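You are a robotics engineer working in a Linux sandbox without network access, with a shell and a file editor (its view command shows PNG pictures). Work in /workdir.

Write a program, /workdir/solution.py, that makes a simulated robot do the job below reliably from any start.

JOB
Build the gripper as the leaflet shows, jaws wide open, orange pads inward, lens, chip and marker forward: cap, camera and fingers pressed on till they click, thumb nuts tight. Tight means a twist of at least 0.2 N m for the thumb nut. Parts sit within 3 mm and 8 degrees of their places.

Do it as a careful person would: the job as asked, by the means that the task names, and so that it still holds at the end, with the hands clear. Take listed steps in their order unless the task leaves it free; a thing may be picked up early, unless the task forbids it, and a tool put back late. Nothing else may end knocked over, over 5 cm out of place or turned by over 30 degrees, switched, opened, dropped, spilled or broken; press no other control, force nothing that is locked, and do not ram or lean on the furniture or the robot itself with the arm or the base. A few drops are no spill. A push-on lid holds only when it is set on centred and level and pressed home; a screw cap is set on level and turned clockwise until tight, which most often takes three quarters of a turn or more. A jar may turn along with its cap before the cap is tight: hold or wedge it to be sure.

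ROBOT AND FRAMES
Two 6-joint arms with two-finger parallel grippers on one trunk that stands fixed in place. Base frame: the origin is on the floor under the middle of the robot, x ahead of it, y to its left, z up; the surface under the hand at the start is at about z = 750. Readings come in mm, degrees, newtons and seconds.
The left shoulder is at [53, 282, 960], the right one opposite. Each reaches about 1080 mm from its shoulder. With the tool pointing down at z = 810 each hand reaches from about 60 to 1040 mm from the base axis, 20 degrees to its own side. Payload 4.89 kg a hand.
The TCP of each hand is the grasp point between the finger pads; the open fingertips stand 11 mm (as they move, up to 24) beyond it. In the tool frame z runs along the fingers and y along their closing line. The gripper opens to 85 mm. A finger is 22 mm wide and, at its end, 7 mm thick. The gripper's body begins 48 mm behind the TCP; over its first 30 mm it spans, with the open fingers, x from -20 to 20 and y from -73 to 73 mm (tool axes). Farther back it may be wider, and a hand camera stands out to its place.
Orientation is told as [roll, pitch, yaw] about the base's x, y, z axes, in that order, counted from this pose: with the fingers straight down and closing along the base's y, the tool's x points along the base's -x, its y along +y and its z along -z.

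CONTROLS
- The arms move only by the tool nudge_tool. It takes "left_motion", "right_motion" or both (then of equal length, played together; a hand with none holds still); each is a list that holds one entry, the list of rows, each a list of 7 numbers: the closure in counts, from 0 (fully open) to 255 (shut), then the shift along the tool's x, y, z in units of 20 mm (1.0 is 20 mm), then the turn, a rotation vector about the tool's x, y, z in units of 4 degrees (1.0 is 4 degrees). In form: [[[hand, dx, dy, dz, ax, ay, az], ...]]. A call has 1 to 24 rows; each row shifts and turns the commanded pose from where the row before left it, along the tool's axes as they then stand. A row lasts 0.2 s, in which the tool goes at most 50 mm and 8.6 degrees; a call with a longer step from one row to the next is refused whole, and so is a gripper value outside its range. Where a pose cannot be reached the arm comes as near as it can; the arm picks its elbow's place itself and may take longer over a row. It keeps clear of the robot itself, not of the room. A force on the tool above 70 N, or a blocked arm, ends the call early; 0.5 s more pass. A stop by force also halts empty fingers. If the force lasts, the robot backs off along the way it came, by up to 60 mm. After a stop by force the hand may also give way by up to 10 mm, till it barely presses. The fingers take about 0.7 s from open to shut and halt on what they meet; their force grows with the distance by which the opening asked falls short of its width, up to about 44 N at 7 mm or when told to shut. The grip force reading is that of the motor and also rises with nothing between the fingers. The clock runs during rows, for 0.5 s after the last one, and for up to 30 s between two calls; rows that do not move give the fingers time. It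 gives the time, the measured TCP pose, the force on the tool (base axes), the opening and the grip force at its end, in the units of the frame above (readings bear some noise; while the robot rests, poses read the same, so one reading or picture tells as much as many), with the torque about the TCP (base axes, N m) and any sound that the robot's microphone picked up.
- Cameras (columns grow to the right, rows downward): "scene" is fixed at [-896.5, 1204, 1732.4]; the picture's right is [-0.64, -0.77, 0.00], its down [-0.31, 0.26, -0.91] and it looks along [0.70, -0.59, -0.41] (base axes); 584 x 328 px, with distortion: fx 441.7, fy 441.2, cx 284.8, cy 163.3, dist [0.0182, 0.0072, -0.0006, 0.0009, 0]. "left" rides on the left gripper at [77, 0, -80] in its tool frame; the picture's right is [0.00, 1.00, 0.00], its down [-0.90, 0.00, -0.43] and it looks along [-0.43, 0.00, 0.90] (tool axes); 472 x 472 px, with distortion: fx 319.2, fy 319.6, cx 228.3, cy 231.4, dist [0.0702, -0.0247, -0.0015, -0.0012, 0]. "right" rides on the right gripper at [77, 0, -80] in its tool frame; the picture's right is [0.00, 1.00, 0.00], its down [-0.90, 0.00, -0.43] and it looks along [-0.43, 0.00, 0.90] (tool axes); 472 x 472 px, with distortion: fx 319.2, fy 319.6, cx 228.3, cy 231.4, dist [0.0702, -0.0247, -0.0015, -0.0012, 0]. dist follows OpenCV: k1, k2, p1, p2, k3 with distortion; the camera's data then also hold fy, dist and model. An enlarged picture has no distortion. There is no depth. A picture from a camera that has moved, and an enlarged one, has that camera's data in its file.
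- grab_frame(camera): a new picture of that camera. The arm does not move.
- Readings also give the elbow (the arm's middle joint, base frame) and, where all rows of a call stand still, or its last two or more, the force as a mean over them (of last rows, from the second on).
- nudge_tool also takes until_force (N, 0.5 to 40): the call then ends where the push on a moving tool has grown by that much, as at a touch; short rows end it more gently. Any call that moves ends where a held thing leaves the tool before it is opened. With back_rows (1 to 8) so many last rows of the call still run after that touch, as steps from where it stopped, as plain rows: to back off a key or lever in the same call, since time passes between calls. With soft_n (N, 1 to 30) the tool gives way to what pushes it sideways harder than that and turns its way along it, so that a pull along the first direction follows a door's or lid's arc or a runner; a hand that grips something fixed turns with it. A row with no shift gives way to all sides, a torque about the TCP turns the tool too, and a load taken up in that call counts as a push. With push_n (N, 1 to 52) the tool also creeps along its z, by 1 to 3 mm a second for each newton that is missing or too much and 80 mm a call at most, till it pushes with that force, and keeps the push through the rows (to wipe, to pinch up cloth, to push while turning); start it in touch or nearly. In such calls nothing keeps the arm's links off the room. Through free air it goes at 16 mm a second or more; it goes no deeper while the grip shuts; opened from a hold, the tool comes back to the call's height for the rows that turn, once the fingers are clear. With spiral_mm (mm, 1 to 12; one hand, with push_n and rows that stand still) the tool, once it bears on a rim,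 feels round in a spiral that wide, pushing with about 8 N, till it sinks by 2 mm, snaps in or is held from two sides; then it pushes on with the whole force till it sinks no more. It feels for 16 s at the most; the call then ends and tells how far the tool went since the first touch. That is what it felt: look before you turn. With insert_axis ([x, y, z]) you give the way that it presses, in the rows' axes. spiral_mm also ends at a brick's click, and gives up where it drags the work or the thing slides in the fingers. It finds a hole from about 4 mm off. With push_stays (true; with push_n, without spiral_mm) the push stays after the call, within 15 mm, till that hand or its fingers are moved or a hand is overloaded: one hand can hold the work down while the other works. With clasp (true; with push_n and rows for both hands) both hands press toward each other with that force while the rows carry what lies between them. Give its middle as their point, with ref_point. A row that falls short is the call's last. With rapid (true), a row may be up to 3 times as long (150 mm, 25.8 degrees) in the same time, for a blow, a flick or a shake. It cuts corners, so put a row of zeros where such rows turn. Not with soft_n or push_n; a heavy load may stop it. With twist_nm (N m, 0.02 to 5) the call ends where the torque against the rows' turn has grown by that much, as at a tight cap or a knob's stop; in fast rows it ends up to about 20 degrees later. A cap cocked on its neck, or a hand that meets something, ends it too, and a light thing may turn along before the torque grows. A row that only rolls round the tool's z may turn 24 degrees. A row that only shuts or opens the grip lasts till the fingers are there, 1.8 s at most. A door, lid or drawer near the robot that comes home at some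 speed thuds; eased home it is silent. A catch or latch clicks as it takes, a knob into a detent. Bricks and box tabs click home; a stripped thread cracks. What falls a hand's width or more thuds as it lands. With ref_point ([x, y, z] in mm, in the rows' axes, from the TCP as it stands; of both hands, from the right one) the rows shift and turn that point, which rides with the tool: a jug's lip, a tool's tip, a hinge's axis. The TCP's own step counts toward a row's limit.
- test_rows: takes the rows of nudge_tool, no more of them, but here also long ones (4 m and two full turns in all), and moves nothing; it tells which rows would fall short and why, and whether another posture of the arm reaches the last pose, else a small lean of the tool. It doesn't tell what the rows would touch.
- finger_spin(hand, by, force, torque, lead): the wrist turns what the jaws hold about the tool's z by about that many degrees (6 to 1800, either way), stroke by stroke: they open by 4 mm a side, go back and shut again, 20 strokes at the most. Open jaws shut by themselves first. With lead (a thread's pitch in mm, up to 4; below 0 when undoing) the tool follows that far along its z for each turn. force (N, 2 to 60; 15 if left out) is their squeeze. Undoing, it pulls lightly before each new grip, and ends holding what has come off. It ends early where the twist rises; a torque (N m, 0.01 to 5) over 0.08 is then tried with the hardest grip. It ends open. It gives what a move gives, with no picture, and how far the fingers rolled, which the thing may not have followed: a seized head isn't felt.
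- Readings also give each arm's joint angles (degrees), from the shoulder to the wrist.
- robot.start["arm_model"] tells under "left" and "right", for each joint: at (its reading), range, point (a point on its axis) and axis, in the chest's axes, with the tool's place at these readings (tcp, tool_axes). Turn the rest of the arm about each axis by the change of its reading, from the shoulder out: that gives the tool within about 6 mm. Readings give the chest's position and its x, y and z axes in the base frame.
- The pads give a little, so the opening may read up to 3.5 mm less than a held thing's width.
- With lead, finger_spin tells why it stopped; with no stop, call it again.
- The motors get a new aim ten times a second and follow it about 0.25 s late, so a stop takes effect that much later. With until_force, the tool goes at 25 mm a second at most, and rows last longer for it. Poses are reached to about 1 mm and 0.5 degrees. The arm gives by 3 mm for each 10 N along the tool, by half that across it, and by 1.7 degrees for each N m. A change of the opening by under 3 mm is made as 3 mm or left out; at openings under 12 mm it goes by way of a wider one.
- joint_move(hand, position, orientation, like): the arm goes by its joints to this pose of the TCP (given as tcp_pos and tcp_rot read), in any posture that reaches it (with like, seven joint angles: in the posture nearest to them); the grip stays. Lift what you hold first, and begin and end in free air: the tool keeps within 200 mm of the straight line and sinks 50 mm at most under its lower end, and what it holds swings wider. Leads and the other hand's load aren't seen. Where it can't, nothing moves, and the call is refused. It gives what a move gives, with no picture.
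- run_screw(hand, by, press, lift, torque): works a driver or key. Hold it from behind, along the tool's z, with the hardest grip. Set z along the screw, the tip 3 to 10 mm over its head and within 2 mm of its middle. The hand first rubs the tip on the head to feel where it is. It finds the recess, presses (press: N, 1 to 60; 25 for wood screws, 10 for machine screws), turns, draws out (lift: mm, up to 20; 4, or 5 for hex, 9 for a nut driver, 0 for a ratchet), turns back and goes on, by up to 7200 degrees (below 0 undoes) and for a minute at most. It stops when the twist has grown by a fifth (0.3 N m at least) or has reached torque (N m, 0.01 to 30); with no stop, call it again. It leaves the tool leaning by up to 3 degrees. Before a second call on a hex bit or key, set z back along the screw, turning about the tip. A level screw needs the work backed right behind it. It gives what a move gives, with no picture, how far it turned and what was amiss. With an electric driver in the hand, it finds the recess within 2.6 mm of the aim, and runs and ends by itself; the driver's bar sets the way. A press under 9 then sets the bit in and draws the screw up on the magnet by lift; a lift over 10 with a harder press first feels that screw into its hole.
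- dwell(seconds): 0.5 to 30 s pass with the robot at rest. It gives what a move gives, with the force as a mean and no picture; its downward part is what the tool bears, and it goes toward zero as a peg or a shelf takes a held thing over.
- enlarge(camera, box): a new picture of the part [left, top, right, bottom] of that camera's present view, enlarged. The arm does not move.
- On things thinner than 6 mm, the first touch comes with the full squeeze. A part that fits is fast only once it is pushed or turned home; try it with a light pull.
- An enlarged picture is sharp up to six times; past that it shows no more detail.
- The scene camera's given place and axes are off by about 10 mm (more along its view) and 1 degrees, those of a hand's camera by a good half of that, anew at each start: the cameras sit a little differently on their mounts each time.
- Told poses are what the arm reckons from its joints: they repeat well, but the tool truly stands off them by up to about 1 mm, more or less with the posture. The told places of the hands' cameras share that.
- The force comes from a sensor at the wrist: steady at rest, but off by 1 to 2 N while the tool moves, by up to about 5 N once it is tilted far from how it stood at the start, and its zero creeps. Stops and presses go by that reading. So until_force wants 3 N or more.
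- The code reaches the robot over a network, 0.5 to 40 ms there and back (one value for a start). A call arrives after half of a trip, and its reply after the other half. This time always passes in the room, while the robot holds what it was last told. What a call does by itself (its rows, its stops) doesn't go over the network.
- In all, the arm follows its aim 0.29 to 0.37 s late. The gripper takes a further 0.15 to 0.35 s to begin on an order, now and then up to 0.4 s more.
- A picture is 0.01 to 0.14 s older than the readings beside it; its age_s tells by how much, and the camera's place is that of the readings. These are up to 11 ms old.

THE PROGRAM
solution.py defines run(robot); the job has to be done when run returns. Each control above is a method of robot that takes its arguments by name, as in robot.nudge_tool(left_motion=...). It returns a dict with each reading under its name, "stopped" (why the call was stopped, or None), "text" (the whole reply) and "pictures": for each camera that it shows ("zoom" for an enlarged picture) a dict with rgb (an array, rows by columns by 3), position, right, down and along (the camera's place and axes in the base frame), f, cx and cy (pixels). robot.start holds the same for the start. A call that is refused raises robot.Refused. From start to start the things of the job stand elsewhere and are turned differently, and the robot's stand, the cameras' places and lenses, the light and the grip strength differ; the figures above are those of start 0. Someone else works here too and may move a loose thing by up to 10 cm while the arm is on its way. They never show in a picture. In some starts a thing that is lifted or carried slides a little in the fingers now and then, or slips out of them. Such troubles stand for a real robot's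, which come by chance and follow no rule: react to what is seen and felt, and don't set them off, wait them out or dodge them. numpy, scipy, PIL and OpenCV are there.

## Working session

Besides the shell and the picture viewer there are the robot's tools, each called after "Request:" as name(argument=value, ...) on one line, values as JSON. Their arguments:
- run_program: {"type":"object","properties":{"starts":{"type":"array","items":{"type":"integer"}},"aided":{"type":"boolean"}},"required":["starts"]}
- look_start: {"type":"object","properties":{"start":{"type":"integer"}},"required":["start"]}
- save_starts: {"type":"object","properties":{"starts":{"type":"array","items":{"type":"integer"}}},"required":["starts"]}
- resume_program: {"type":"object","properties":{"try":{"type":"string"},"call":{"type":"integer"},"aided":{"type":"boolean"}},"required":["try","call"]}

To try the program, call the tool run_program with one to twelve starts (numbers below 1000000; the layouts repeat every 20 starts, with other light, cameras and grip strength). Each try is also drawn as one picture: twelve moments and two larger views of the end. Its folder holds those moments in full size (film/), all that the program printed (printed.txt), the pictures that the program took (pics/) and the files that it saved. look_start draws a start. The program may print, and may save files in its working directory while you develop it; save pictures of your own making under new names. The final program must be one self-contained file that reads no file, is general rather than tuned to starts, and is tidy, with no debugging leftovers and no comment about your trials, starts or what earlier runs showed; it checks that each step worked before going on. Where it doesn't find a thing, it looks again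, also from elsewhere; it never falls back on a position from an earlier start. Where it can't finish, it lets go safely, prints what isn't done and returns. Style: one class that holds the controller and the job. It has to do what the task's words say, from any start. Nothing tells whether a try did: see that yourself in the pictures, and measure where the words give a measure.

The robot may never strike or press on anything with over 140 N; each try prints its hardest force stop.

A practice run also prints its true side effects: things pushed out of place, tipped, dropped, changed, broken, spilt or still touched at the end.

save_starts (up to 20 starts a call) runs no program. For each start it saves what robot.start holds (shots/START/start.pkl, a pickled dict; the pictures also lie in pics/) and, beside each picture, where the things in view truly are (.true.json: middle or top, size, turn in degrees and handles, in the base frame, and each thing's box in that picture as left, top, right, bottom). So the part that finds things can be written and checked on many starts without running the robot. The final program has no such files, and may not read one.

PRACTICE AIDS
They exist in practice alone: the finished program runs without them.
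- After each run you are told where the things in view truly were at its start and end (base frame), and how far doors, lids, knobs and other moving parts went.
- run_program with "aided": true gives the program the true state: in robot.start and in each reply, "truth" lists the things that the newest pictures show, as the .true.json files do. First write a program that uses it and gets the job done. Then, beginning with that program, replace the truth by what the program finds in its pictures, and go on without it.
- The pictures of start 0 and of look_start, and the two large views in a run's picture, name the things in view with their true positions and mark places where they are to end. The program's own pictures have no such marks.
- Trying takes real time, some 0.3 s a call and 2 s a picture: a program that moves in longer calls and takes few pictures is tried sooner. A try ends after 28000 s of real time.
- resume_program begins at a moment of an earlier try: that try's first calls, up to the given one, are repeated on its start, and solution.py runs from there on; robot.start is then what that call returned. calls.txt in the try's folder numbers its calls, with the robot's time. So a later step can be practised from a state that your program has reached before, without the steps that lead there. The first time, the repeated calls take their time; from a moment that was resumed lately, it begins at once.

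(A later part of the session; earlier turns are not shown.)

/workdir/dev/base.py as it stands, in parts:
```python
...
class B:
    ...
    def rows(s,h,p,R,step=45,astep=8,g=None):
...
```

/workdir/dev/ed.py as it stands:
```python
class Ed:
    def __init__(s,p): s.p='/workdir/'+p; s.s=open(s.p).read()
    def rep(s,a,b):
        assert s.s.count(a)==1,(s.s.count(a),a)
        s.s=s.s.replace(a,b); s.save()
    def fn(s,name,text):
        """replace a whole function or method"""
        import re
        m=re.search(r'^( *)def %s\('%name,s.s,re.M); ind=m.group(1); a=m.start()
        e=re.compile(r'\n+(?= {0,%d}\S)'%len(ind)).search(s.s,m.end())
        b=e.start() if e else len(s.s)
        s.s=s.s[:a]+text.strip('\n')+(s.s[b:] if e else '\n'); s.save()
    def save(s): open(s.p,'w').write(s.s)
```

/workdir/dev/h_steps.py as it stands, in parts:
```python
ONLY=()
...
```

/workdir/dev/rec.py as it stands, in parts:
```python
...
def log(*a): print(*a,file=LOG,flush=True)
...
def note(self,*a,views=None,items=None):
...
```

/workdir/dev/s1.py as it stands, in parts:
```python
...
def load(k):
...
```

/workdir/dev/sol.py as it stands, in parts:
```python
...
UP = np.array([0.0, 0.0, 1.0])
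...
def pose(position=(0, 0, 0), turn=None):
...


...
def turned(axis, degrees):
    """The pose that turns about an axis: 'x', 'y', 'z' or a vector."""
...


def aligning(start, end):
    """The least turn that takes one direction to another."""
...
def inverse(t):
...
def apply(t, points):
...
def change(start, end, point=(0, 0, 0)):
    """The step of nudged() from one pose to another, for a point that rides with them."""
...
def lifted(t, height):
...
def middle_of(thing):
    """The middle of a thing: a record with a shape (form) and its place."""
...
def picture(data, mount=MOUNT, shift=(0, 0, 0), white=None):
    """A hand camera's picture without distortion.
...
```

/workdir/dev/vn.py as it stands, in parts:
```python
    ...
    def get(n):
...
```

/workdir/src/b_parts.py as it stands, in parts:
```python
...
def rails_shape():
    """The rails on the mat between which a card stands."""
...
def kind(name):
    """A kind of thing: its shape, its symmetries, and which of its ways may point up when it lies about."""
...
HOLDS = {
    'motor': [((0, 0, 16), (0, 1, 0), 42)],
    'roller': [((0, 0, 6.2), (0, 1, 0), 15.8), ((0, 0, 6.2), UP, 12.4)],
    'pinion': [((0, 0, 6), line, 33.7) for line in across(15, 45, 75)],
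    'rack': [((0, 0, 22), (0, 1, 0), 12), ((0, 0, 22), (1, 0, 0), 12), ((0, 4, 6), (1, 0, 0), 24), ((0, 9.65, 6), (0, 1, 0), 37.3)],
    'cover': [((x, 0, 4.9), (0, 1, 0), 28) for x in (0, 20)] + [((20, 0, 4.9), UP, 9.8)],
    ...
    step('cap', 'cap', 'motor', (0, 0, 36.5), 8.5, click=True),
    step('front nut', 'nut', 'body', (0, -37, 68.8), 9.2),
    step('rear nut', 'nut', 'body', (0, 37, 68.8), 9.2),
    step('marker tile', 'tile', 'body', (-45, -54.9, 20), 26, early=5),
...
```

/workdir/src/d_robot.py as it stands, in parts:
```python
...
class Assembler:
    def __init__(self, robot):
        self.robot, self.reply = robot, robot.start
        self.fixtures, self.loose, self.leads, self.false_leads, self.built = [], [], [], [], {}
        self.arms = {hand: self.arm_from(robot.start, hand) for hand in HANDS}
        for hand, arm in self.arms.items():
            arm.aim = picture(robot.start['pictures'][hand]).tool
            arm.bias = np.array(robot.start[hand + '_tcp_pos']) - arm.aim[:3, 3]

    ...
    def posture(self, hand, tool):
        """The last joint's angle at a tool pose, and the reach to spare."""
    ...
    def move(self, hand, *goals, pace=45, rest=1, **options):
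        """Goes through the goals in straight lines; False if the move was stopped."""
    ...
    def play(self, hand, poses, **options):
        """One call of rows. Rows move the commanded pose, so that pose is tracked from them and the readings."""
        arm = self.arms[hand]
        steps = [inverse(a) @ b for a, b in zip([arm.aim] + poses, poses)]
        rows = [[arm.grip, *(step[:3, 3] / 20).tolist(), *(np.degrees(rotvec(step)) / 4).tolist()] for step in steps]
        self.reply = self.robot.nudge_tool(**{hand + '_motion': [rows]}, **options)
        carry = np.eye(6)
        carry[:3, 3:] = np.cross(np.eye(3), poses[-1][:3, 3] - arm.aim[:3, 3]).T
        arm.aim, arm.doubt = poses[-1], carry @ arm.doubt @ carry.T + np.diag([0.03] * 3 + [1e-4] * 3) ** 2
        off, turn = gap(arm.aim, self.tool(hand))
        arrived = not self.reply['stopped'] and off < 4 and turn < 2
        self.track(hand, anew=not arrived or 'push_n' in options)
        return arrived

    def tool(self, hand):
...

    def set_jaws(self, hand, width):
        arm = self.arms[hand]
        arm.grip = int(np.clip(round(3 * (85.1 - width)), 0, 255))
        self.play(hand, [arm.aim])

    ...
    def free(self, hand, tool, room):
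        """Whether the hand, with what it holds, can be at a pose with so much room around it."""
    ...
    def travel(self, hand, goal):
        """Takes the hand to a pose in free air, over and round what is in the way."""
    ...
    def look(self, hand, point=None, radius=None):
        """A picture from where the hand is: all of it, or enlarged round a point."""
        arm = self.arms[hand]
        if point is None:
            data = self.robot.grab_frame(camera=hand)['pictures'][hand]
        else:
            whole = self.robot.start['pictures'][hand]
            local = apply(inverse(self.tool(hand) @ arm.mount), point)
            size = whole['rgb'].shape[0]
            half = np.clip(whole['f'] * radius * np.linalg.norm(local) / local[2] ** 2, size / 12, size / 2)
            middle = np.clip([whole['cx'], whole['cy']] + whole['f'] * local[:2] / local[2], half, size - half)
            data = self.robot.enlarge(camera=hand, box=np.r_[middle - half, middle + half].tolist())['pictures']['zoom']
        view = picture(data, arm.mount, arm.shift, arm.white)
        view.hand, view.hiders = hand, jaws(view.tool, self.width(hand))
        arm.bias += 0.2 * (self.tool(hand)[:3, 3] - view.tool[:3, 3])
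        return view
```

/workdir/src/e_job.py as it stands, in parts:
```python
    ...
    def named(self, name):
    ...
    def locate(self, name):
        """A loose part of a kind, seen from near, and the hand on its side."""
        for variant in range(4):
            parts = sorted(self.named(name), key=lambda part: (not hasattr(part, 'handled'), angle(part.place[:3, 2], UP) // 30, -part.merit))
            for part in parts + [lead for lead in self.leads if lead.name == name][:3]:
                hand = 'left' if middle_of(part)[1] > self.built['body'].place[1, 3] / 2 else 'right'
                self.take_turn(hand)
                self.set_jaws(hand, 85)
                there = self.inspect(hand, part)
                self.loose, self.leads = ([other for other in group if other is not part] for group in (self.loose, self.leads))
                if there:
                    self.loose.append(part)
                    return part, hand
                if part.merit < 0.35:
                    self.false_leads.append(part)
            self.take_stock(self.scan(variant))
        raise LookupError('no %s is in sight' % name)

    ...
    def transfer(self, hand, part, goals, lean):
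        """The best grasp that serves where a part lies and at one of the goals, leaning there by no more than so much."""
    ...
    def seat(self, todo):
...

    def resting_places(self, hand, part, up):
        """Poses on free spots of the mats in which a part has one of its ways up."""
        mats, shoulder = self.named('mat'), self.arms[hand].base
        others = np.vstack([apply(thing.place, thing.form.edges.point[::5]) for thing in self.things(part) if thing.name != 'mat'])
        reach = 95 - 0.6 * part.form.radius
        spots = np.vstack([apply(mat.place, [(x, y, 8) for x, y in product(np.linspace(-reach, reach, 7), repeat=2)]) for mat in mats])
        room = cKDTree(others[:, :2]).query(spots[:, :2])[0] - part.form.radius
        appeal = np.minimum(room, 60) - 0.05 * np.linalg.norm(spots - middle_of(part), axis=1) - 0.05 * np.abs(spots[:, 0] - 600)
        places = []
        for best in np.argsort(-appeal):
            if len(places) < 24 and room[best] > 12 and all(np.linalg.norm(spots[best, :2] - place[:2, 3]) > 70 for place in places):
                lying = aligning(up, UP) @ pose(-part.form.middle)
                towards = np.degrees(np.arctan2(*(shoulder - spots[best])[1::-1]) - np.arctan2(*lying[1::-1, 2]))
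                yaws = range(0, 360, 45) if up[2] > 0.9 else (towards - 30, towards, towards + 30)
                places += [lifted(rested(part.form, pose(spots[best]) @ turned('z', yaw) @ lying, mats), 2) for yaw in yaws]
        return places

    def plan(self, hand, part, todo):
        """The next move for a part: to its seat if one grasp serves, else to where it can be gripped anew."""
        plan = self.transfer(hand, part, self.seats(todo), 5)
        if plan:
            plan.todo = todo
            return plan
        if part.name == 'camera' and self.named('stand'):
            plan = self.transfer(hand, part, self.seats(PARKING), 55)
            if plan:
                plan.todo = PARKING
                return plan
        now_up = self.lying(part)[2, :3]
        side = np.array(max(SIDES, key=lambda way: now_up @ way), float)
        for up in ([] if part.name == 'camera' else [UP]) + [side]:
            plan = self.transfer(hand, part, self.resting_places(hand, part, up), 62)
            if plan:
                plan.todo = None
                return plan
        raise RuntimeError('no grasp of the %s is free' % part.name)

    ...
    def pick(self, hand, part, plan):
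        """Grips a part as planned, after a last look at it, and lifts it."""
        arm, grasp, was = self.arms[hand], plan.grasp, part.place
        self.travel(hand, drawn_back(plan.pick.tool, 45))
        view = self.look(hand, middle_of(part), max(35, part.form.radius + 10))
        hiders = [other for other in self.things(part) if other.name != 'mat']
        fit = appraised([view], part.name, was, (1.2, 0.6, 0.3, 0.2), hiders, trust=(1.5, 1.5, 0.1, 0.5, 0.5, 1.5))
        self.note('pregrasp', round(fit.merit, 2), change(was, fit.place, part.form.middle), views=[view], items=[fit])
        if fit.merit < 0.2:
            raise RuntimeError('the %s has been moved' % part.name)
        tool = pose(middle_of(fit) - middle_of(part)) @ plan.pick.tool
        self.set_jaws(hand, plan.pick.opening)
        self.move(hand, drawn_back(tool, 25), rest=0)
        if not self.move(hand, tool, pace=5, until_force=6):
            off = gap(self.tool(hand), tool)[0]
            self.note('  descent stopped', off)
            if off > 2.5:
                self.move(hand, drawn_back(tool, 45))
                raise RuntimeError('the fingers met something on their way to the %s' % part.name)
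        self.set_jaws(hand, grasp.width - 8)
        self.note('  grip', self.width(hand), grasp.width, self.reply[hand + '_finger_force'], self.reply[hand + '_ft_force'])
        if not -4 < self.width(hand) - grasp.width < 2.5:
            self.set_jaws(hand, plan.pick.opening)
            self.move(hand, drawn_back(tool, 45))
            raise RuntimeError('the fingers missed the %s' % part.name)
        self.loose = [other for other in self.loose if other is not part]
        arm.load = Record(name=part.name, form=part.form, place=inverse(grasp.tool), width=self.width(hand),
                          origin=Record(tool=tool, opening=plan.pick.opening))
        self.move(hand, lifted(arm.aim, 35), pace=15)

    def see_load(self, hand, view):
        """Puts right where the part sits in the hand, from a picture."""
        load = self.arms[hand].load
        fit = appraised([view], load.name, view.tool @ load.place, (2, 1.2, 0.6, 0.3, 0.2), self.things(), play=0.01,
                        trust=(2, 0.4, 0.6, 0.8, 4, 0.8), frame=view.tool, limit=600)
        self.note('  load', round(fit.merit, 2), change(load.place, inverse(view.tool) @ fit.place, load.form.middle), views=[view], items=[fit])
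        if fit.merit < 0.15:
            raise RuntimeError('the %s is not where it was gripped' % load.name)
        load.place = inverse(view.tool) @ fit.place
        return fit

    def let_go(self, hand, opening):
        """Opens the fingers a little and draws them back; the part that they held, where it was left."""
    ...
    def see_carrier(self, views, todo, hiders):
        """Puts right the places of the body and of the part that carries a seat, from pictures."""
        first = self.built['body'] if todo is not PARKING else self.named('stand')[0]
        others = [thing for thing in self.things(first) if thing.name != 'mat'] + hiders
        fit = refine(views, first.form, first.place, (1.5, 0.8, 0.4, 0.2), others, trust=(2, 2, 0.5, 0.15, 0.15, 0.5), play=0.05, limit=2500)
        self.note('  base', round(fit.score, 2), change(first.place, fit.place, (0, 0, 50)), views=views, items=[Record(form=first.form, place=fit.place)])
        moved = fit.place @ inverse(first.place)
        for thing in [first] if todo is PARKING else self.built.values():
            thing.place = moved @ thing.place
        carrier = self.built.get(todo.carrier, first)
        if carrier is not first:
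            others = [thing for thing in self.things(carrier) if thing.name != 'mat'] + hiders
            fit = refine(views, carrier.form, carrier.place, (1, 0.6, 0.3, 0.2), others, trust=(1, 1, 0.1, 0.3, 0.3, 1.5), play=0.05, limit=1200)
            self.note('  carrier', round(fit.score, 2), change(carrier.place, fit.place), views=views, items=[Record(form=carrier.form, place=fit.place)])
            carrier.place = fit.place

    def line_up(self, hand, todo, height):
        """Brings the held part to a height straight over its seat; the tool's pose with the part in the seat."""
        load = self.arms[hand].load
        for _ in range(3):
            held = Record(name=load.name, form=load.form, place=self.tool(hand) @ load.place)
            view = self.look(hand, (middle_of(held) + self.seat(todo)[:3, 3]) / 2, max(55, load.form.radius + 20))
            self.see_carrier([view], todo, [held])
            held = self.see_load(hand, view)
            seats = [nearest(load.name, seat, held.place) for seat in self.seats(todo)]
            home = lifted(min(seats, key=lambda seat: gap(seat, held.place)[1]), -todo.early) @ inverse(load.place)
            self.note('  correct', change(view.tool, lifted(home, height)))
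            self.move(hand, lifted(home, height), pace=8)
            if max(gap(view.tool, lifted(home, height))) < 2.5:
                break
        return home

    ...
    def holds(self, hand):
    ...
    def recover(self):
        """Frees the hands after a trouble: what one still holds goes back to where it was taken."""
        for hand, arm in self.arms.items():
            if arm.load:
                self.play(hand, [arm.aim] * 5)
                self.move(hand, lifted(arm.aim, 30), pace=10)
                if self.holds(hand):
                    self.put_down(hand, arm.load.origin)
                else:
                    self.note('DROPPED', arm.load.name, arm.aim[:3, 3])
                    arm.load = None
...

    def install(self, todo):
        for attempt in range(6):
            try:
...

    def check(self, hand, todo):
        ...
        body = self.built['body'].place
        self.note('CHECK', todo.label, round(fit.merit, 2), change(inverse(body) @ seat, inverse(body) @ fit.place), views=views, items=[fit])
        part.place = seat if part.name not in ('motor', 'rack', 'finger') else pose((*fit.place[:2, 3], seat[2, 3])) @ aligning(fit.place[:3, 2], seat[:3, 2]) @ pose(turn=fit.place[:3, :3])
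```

```bash
cd /workdir && python3 - <<'EOF'
import sys; sys.path.insert(0,'dev')
from ed import Ed
D=Ed('src/d_robot.py')
D.rep("        carry = np.eye(6)\n","        self.clicked |= 'snap' in str(self.reply.get('heard'))\n        carry = np.eye(6)\n")
D.rep("        self.robot, self.reply = robot, robot.start\n","        self.robot, self.reply, self.clicked = robot, robot.start, False\n")
D.rep("whole = self.robot.start['pictures'][hand]","whole = arm.lens")
D.rep("            arm.aim = picture(robot.start['pictures'][hand]).tool\n","            arm.lens = robot.start['pictures'][hand]\n            arm.aim = picture(arm.lens).tool\n")
D.rep("    def set_jaws(self","""    def roll(self, hand, degrees, pace=23.9, **options):
        \"\"\"Turns the tool about its own z, at a pace in degrees a row; False if it was stopped.\"\"\"
        count = int(np.ceil(abs(degrees) / pace))
        start = self.arms[hand].aim
        self.play(hand, [start @ turned('z', degrees * (k + 1) / count) for k in range(count)], **options)
        return not self.reply['stopped']

    def set_jaws(self""")
E=Ed('src/e_job.py')
E.fn('insert','''
    def push(self, hand, force, rows, **options):
        """Presses straight down for some rows."""
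        self.play(hand, [self.arms[hand].aim] * rows, push_n=force, **options)

    def lower_in(self, hand, todo, put):
        """Sets the held part into its seat, as far as it goes lightly; the tool's pose with the part fully home."""
        arm = self.arms[hand]
        hover = todo.entry + 6
        start = lifted(put.tool, hover - todo.early)
        self.travel(hand, next((lifted(start, up) for up in range(10, 90, 10) if self.free(hand, lifted(start, up), 10)), lifted(start, 90)))
        self.carry(hand, start, pace=6, until_force=6)
        for attempt in range(4):
            home = self.line_up(hand, todo, hover)
            self.move(hand, lifted(home, todo.early or -2), pace=3, until_force=6, rest=0)
            self.note('  down', round(self.tool(hand)[2, 3] - home[2, 3], 2), bool(self.reply['stopped']), self.reply[hand + '_ft_force'])
            if self.holds(hand) and self.tool(hand)[2, 3] - home[2, 3] > todo.short + 1.5:
                self.push(hand, 10, 3, spiral_mm=2.5, insert_axis=(-UP @ arm.aim[:3, :3]).tolist())
                self.note('  spiral', change(home, self.tool(hand)), self.reply['stopped'], self.reply.get('heard'), self.reply[hand + '_ft_force'])
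            if not self.holds(hand):
                raise RuntimeError('the %s slipped out of the fingers' % todo.label)
            if self.tool(hand)[2, 3] - home[2, 3] < todo.short + 2:
                return home
            self.carry(hand, lifted(home, hover), pace=6)
        raise RuntimeError('the %s does not go in' % todo.label)

    def press_home(self, hand):
        """Presses the held part down, harder and harder, until it clicks."""
        self.set_jaws(hand, 0)
        for force in 15, 22, 30, 38, 45:
            if not self.clicked:
                self.push(hand, force, 5)
                self.note('  press', force, self.tool(hand)[2, 3], self.reply['stopped'], self.reply[hand + '_ft_force'], self.reply.get('heard'))
        self.push(hand, 2, 6)
        self.note('  eased', self.tool(hand)[2, 3], self.reply[hand + '_ft_force'])

    def screw_down(self, hand, home):
        """Turns the held nut down its stud, stroke by stroke, until it stands the twist that counts as tight."""
        arm, width, running = self.arms[hand], self.arms[hand].load.width, True
        for stroke in range(20):
            room = 155 - self.posture(hand, arm.aim)[0]
            if room < 100 or not running:
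                self.set_jaws(hand, width + 8)
                self.roll(hand, room - 310)
                self.set_jaws(hand, width - 8 if running else 0)
                room = 310
            before, was = self.reply[hand + '_moment'][2], self.posture(hand, arm.aim)[0]
            if running:
                running = self.roll(hand, room, push_n=4, twist_nm=0.12) and self.tool(hand)[2, 3] > home[2, 3] - 1.5
                self.note('  run', self.posture(hand, arm.aim)[0] - was, change(home, self.tool(hand))[:3], self.reply['stopped'], before, self.reply[hand + '_moment'], self.reply[hand + '_ft_force'], self.width(hand))
            else:
                tight = not self.roll(hand, 95, 4, twist_nm=0.28)
                self.note('  tighten', self.posture(hand, arm.aim)[0] - was, change(home, self.tool(hand))[:3], self.reply['stopped'], before, self.reply[hand + '_moment'], self.reply[hand + '_ft_force'], self.reply[hand + '_finger_force'], self.reply.get('heard'))
                if tight:
                    return
                running = abs(self.reply[hand + '_moment'][2] - before) < 0.06
        raise RuntimeError('the nut does not get tight')

    def insert(self, hand, todo, put):
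        self.clicked = False
        home = self.lower_in(hand, todo, put)
        if todo.click:
            self.press_home(hand)
        if todo.name == 'nut':
            self.screw_down(hand, home)
        return self.let_go(hand, put.opening)
''')
E.rep("    def see_load(self","""    def carry(self, hand, *goals, **options):
        \"\"\"A move with a part in the hand that has to arrive.\"\"\"
        if not self.move(hand, *goals, **options):
            raise RuntimeError('the %s was stopped or lost on its way' % self.arms[hand].load.name)

    def see_load(self""")
E.rep("        self.move(hand, lifted(arm.aim, 35), pace=15)\n","        self.carry(hand, lifted(arm.aim, 35), pace=15)\n")
E.rep("self.move(hand, lifted(home, height), pace=8)","self.carry(hand, lifted(home, height), pace=5, until_force=8)")
E.rep("        moved = fit.place @ inverse(first.place)\n","        if fit.score < 0.3:\n            raise RuntimeError('the %s is not where it was' % first.name)\n        moved = fit.place @ inverse(first.place)\n")
E.rep("(1, 0.6, 0.3, 0.2), others, trust=(1, 1, 0.1, 0.3, 0.3, 1.5)","(1.5, 1, 0.6, 0.3, 0.2), others, trust=(1.5, 1.5, 0.1, 0.3, 0.3, 1.5)")
E.rep("        part.place = seat if part.name not in ('motor', 'rack', 'finger') else pose((*fit.place[:2, 3], seat[2, 3])) @ aligning(fit.place[:3, 2], seat[:3, 2]) @ pose(turn=fit.place[:3, :3])","        part.place = seat")
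E.rep("change(inverse(body) @ seat, inverse(body) @ fit.place), views","change(inverse(body) @ seat, inverse(body) @ fit.place, part.form.middle), views")
E.rep("def resting_places(self, hand, part, up):","def resting_places(self, hand, part, up, mat):")
E.rep("free spots of the mats","free spots of a mat")
E.rep("np.vstack([apply(mat.place, [(x, y, 8) for x, y in product(np.linspace(-reach, reach, 7), repeat=2)]) for mat in mats])","apply(mat.place, [(x, y, 8) for x, y in product(np.linspace(-reach, reach, 7), repeat=2)])")
E.rep("""        for up in ([] if part.name == 'camera' else [UP]) + [side]:
            plan = self.transfer(hand, part, self.resting_places(hand, part, up), 62)""","""        mats = sorted(self.named('mat'), key=lambda mat: np.linalg.norm(middle_of(mat) - middle_of(part)))
        for up, mat in product(([] if part.name == 'camera' else [UP]) + [side], mats):
            plan = self.transfer(hand, part, self.resting_places(hand, part, up, mat), 62)""")
E.rep("[lead for lead in self.leads if lead.name == name][:3]","[lead for lead in self.leads if lead.name == name][:5]")
E.rep("""                if self.holds(hand):
                    self.put_down""","""                self.note('  recover', self.width(hand), arm.load.width)
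                if self.holds(hand):
                    self.put_down""")
E.rep("for attempt in range(6):","for attempt in range(8):")
B=Ed('src/b_parts.py')
B.fn('step','''
def step(label, name, carrier, position, entry, yaw=0, click=False, early=0, short=0):
    """A part's seat on what carries it.

    entry is how deep it goes in, early how far above the seat it is let go,
    and short how far above the seat a light push may leave it.
    """
    return Record(label=label, name=name, carrier=carrier, seat=pose(position) @ turned('z', yaw),
                  entry=entry, click=click, early=early, short=max(short, early, 2 * click))
''')
B.rep("(0, -37, 68.8), 9.2)","(0, -37, 68.8), 9.2, short=5.5)"); B.rep("(0, 37, 68.8), 9.2)","(0, 37, 68.8), 9.2, short=5.5)")
EOF
cat >> dev/rec.py <<'EOF'
FORMS={}
def forms():
    if not FORMS:
        FORMS.update({n:kind(n).form for n in list(HOLDS)+['body','stand','mat']}); FORMS['rails']=rails_shape()
    return FORMS
class PK(pickle.Pickler):
    def persistent_id(s,o):
        if isinstance(o,Record): return next((n for n,f in forms().items() if f is o),None)
class UPK(pickle.Unpickler):
    def persistent_load(s,n): return forms()[n]
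def snapshot(A):
    d={k:v for k,v in A.__dict__.items() if k not in('robot',)}; d['reply']={k:v for k,v in A.reply.items() if k!='pictures'}
    d['arms']={h:Record(**{**a.__dict__,'lens':{**a.lens,'rgb':np.zeros((472,0,0))}}) for h,a in A.arms.items()}
    with open('state_%d.pkl'%A.robot.n,'wb') as f: PK(f).dump(d)
_locate=Assembler.locate
def locate(self,*a,**k):
    snapshot(self); log('@%d'%self.robot.n); return _locate(self,*a,**k)
Assembler.locate=locate
EOF
python3 dev/build.py rec h_steps
```

```text
(no output)
```

```bash
cd /workdir && wc -l src/*.py dev/h_steps.py dev/rec.py
```

```text
  256 src/a_geom.py
  223 src/b_parts.py
  164 src/c_vision.py
  245 src/c_vision2.py
  239 src/d_robot.py
  470 src/e_job.py
   14 dev/h_steps.py
   57 dev/rec.py
 1668 total
```

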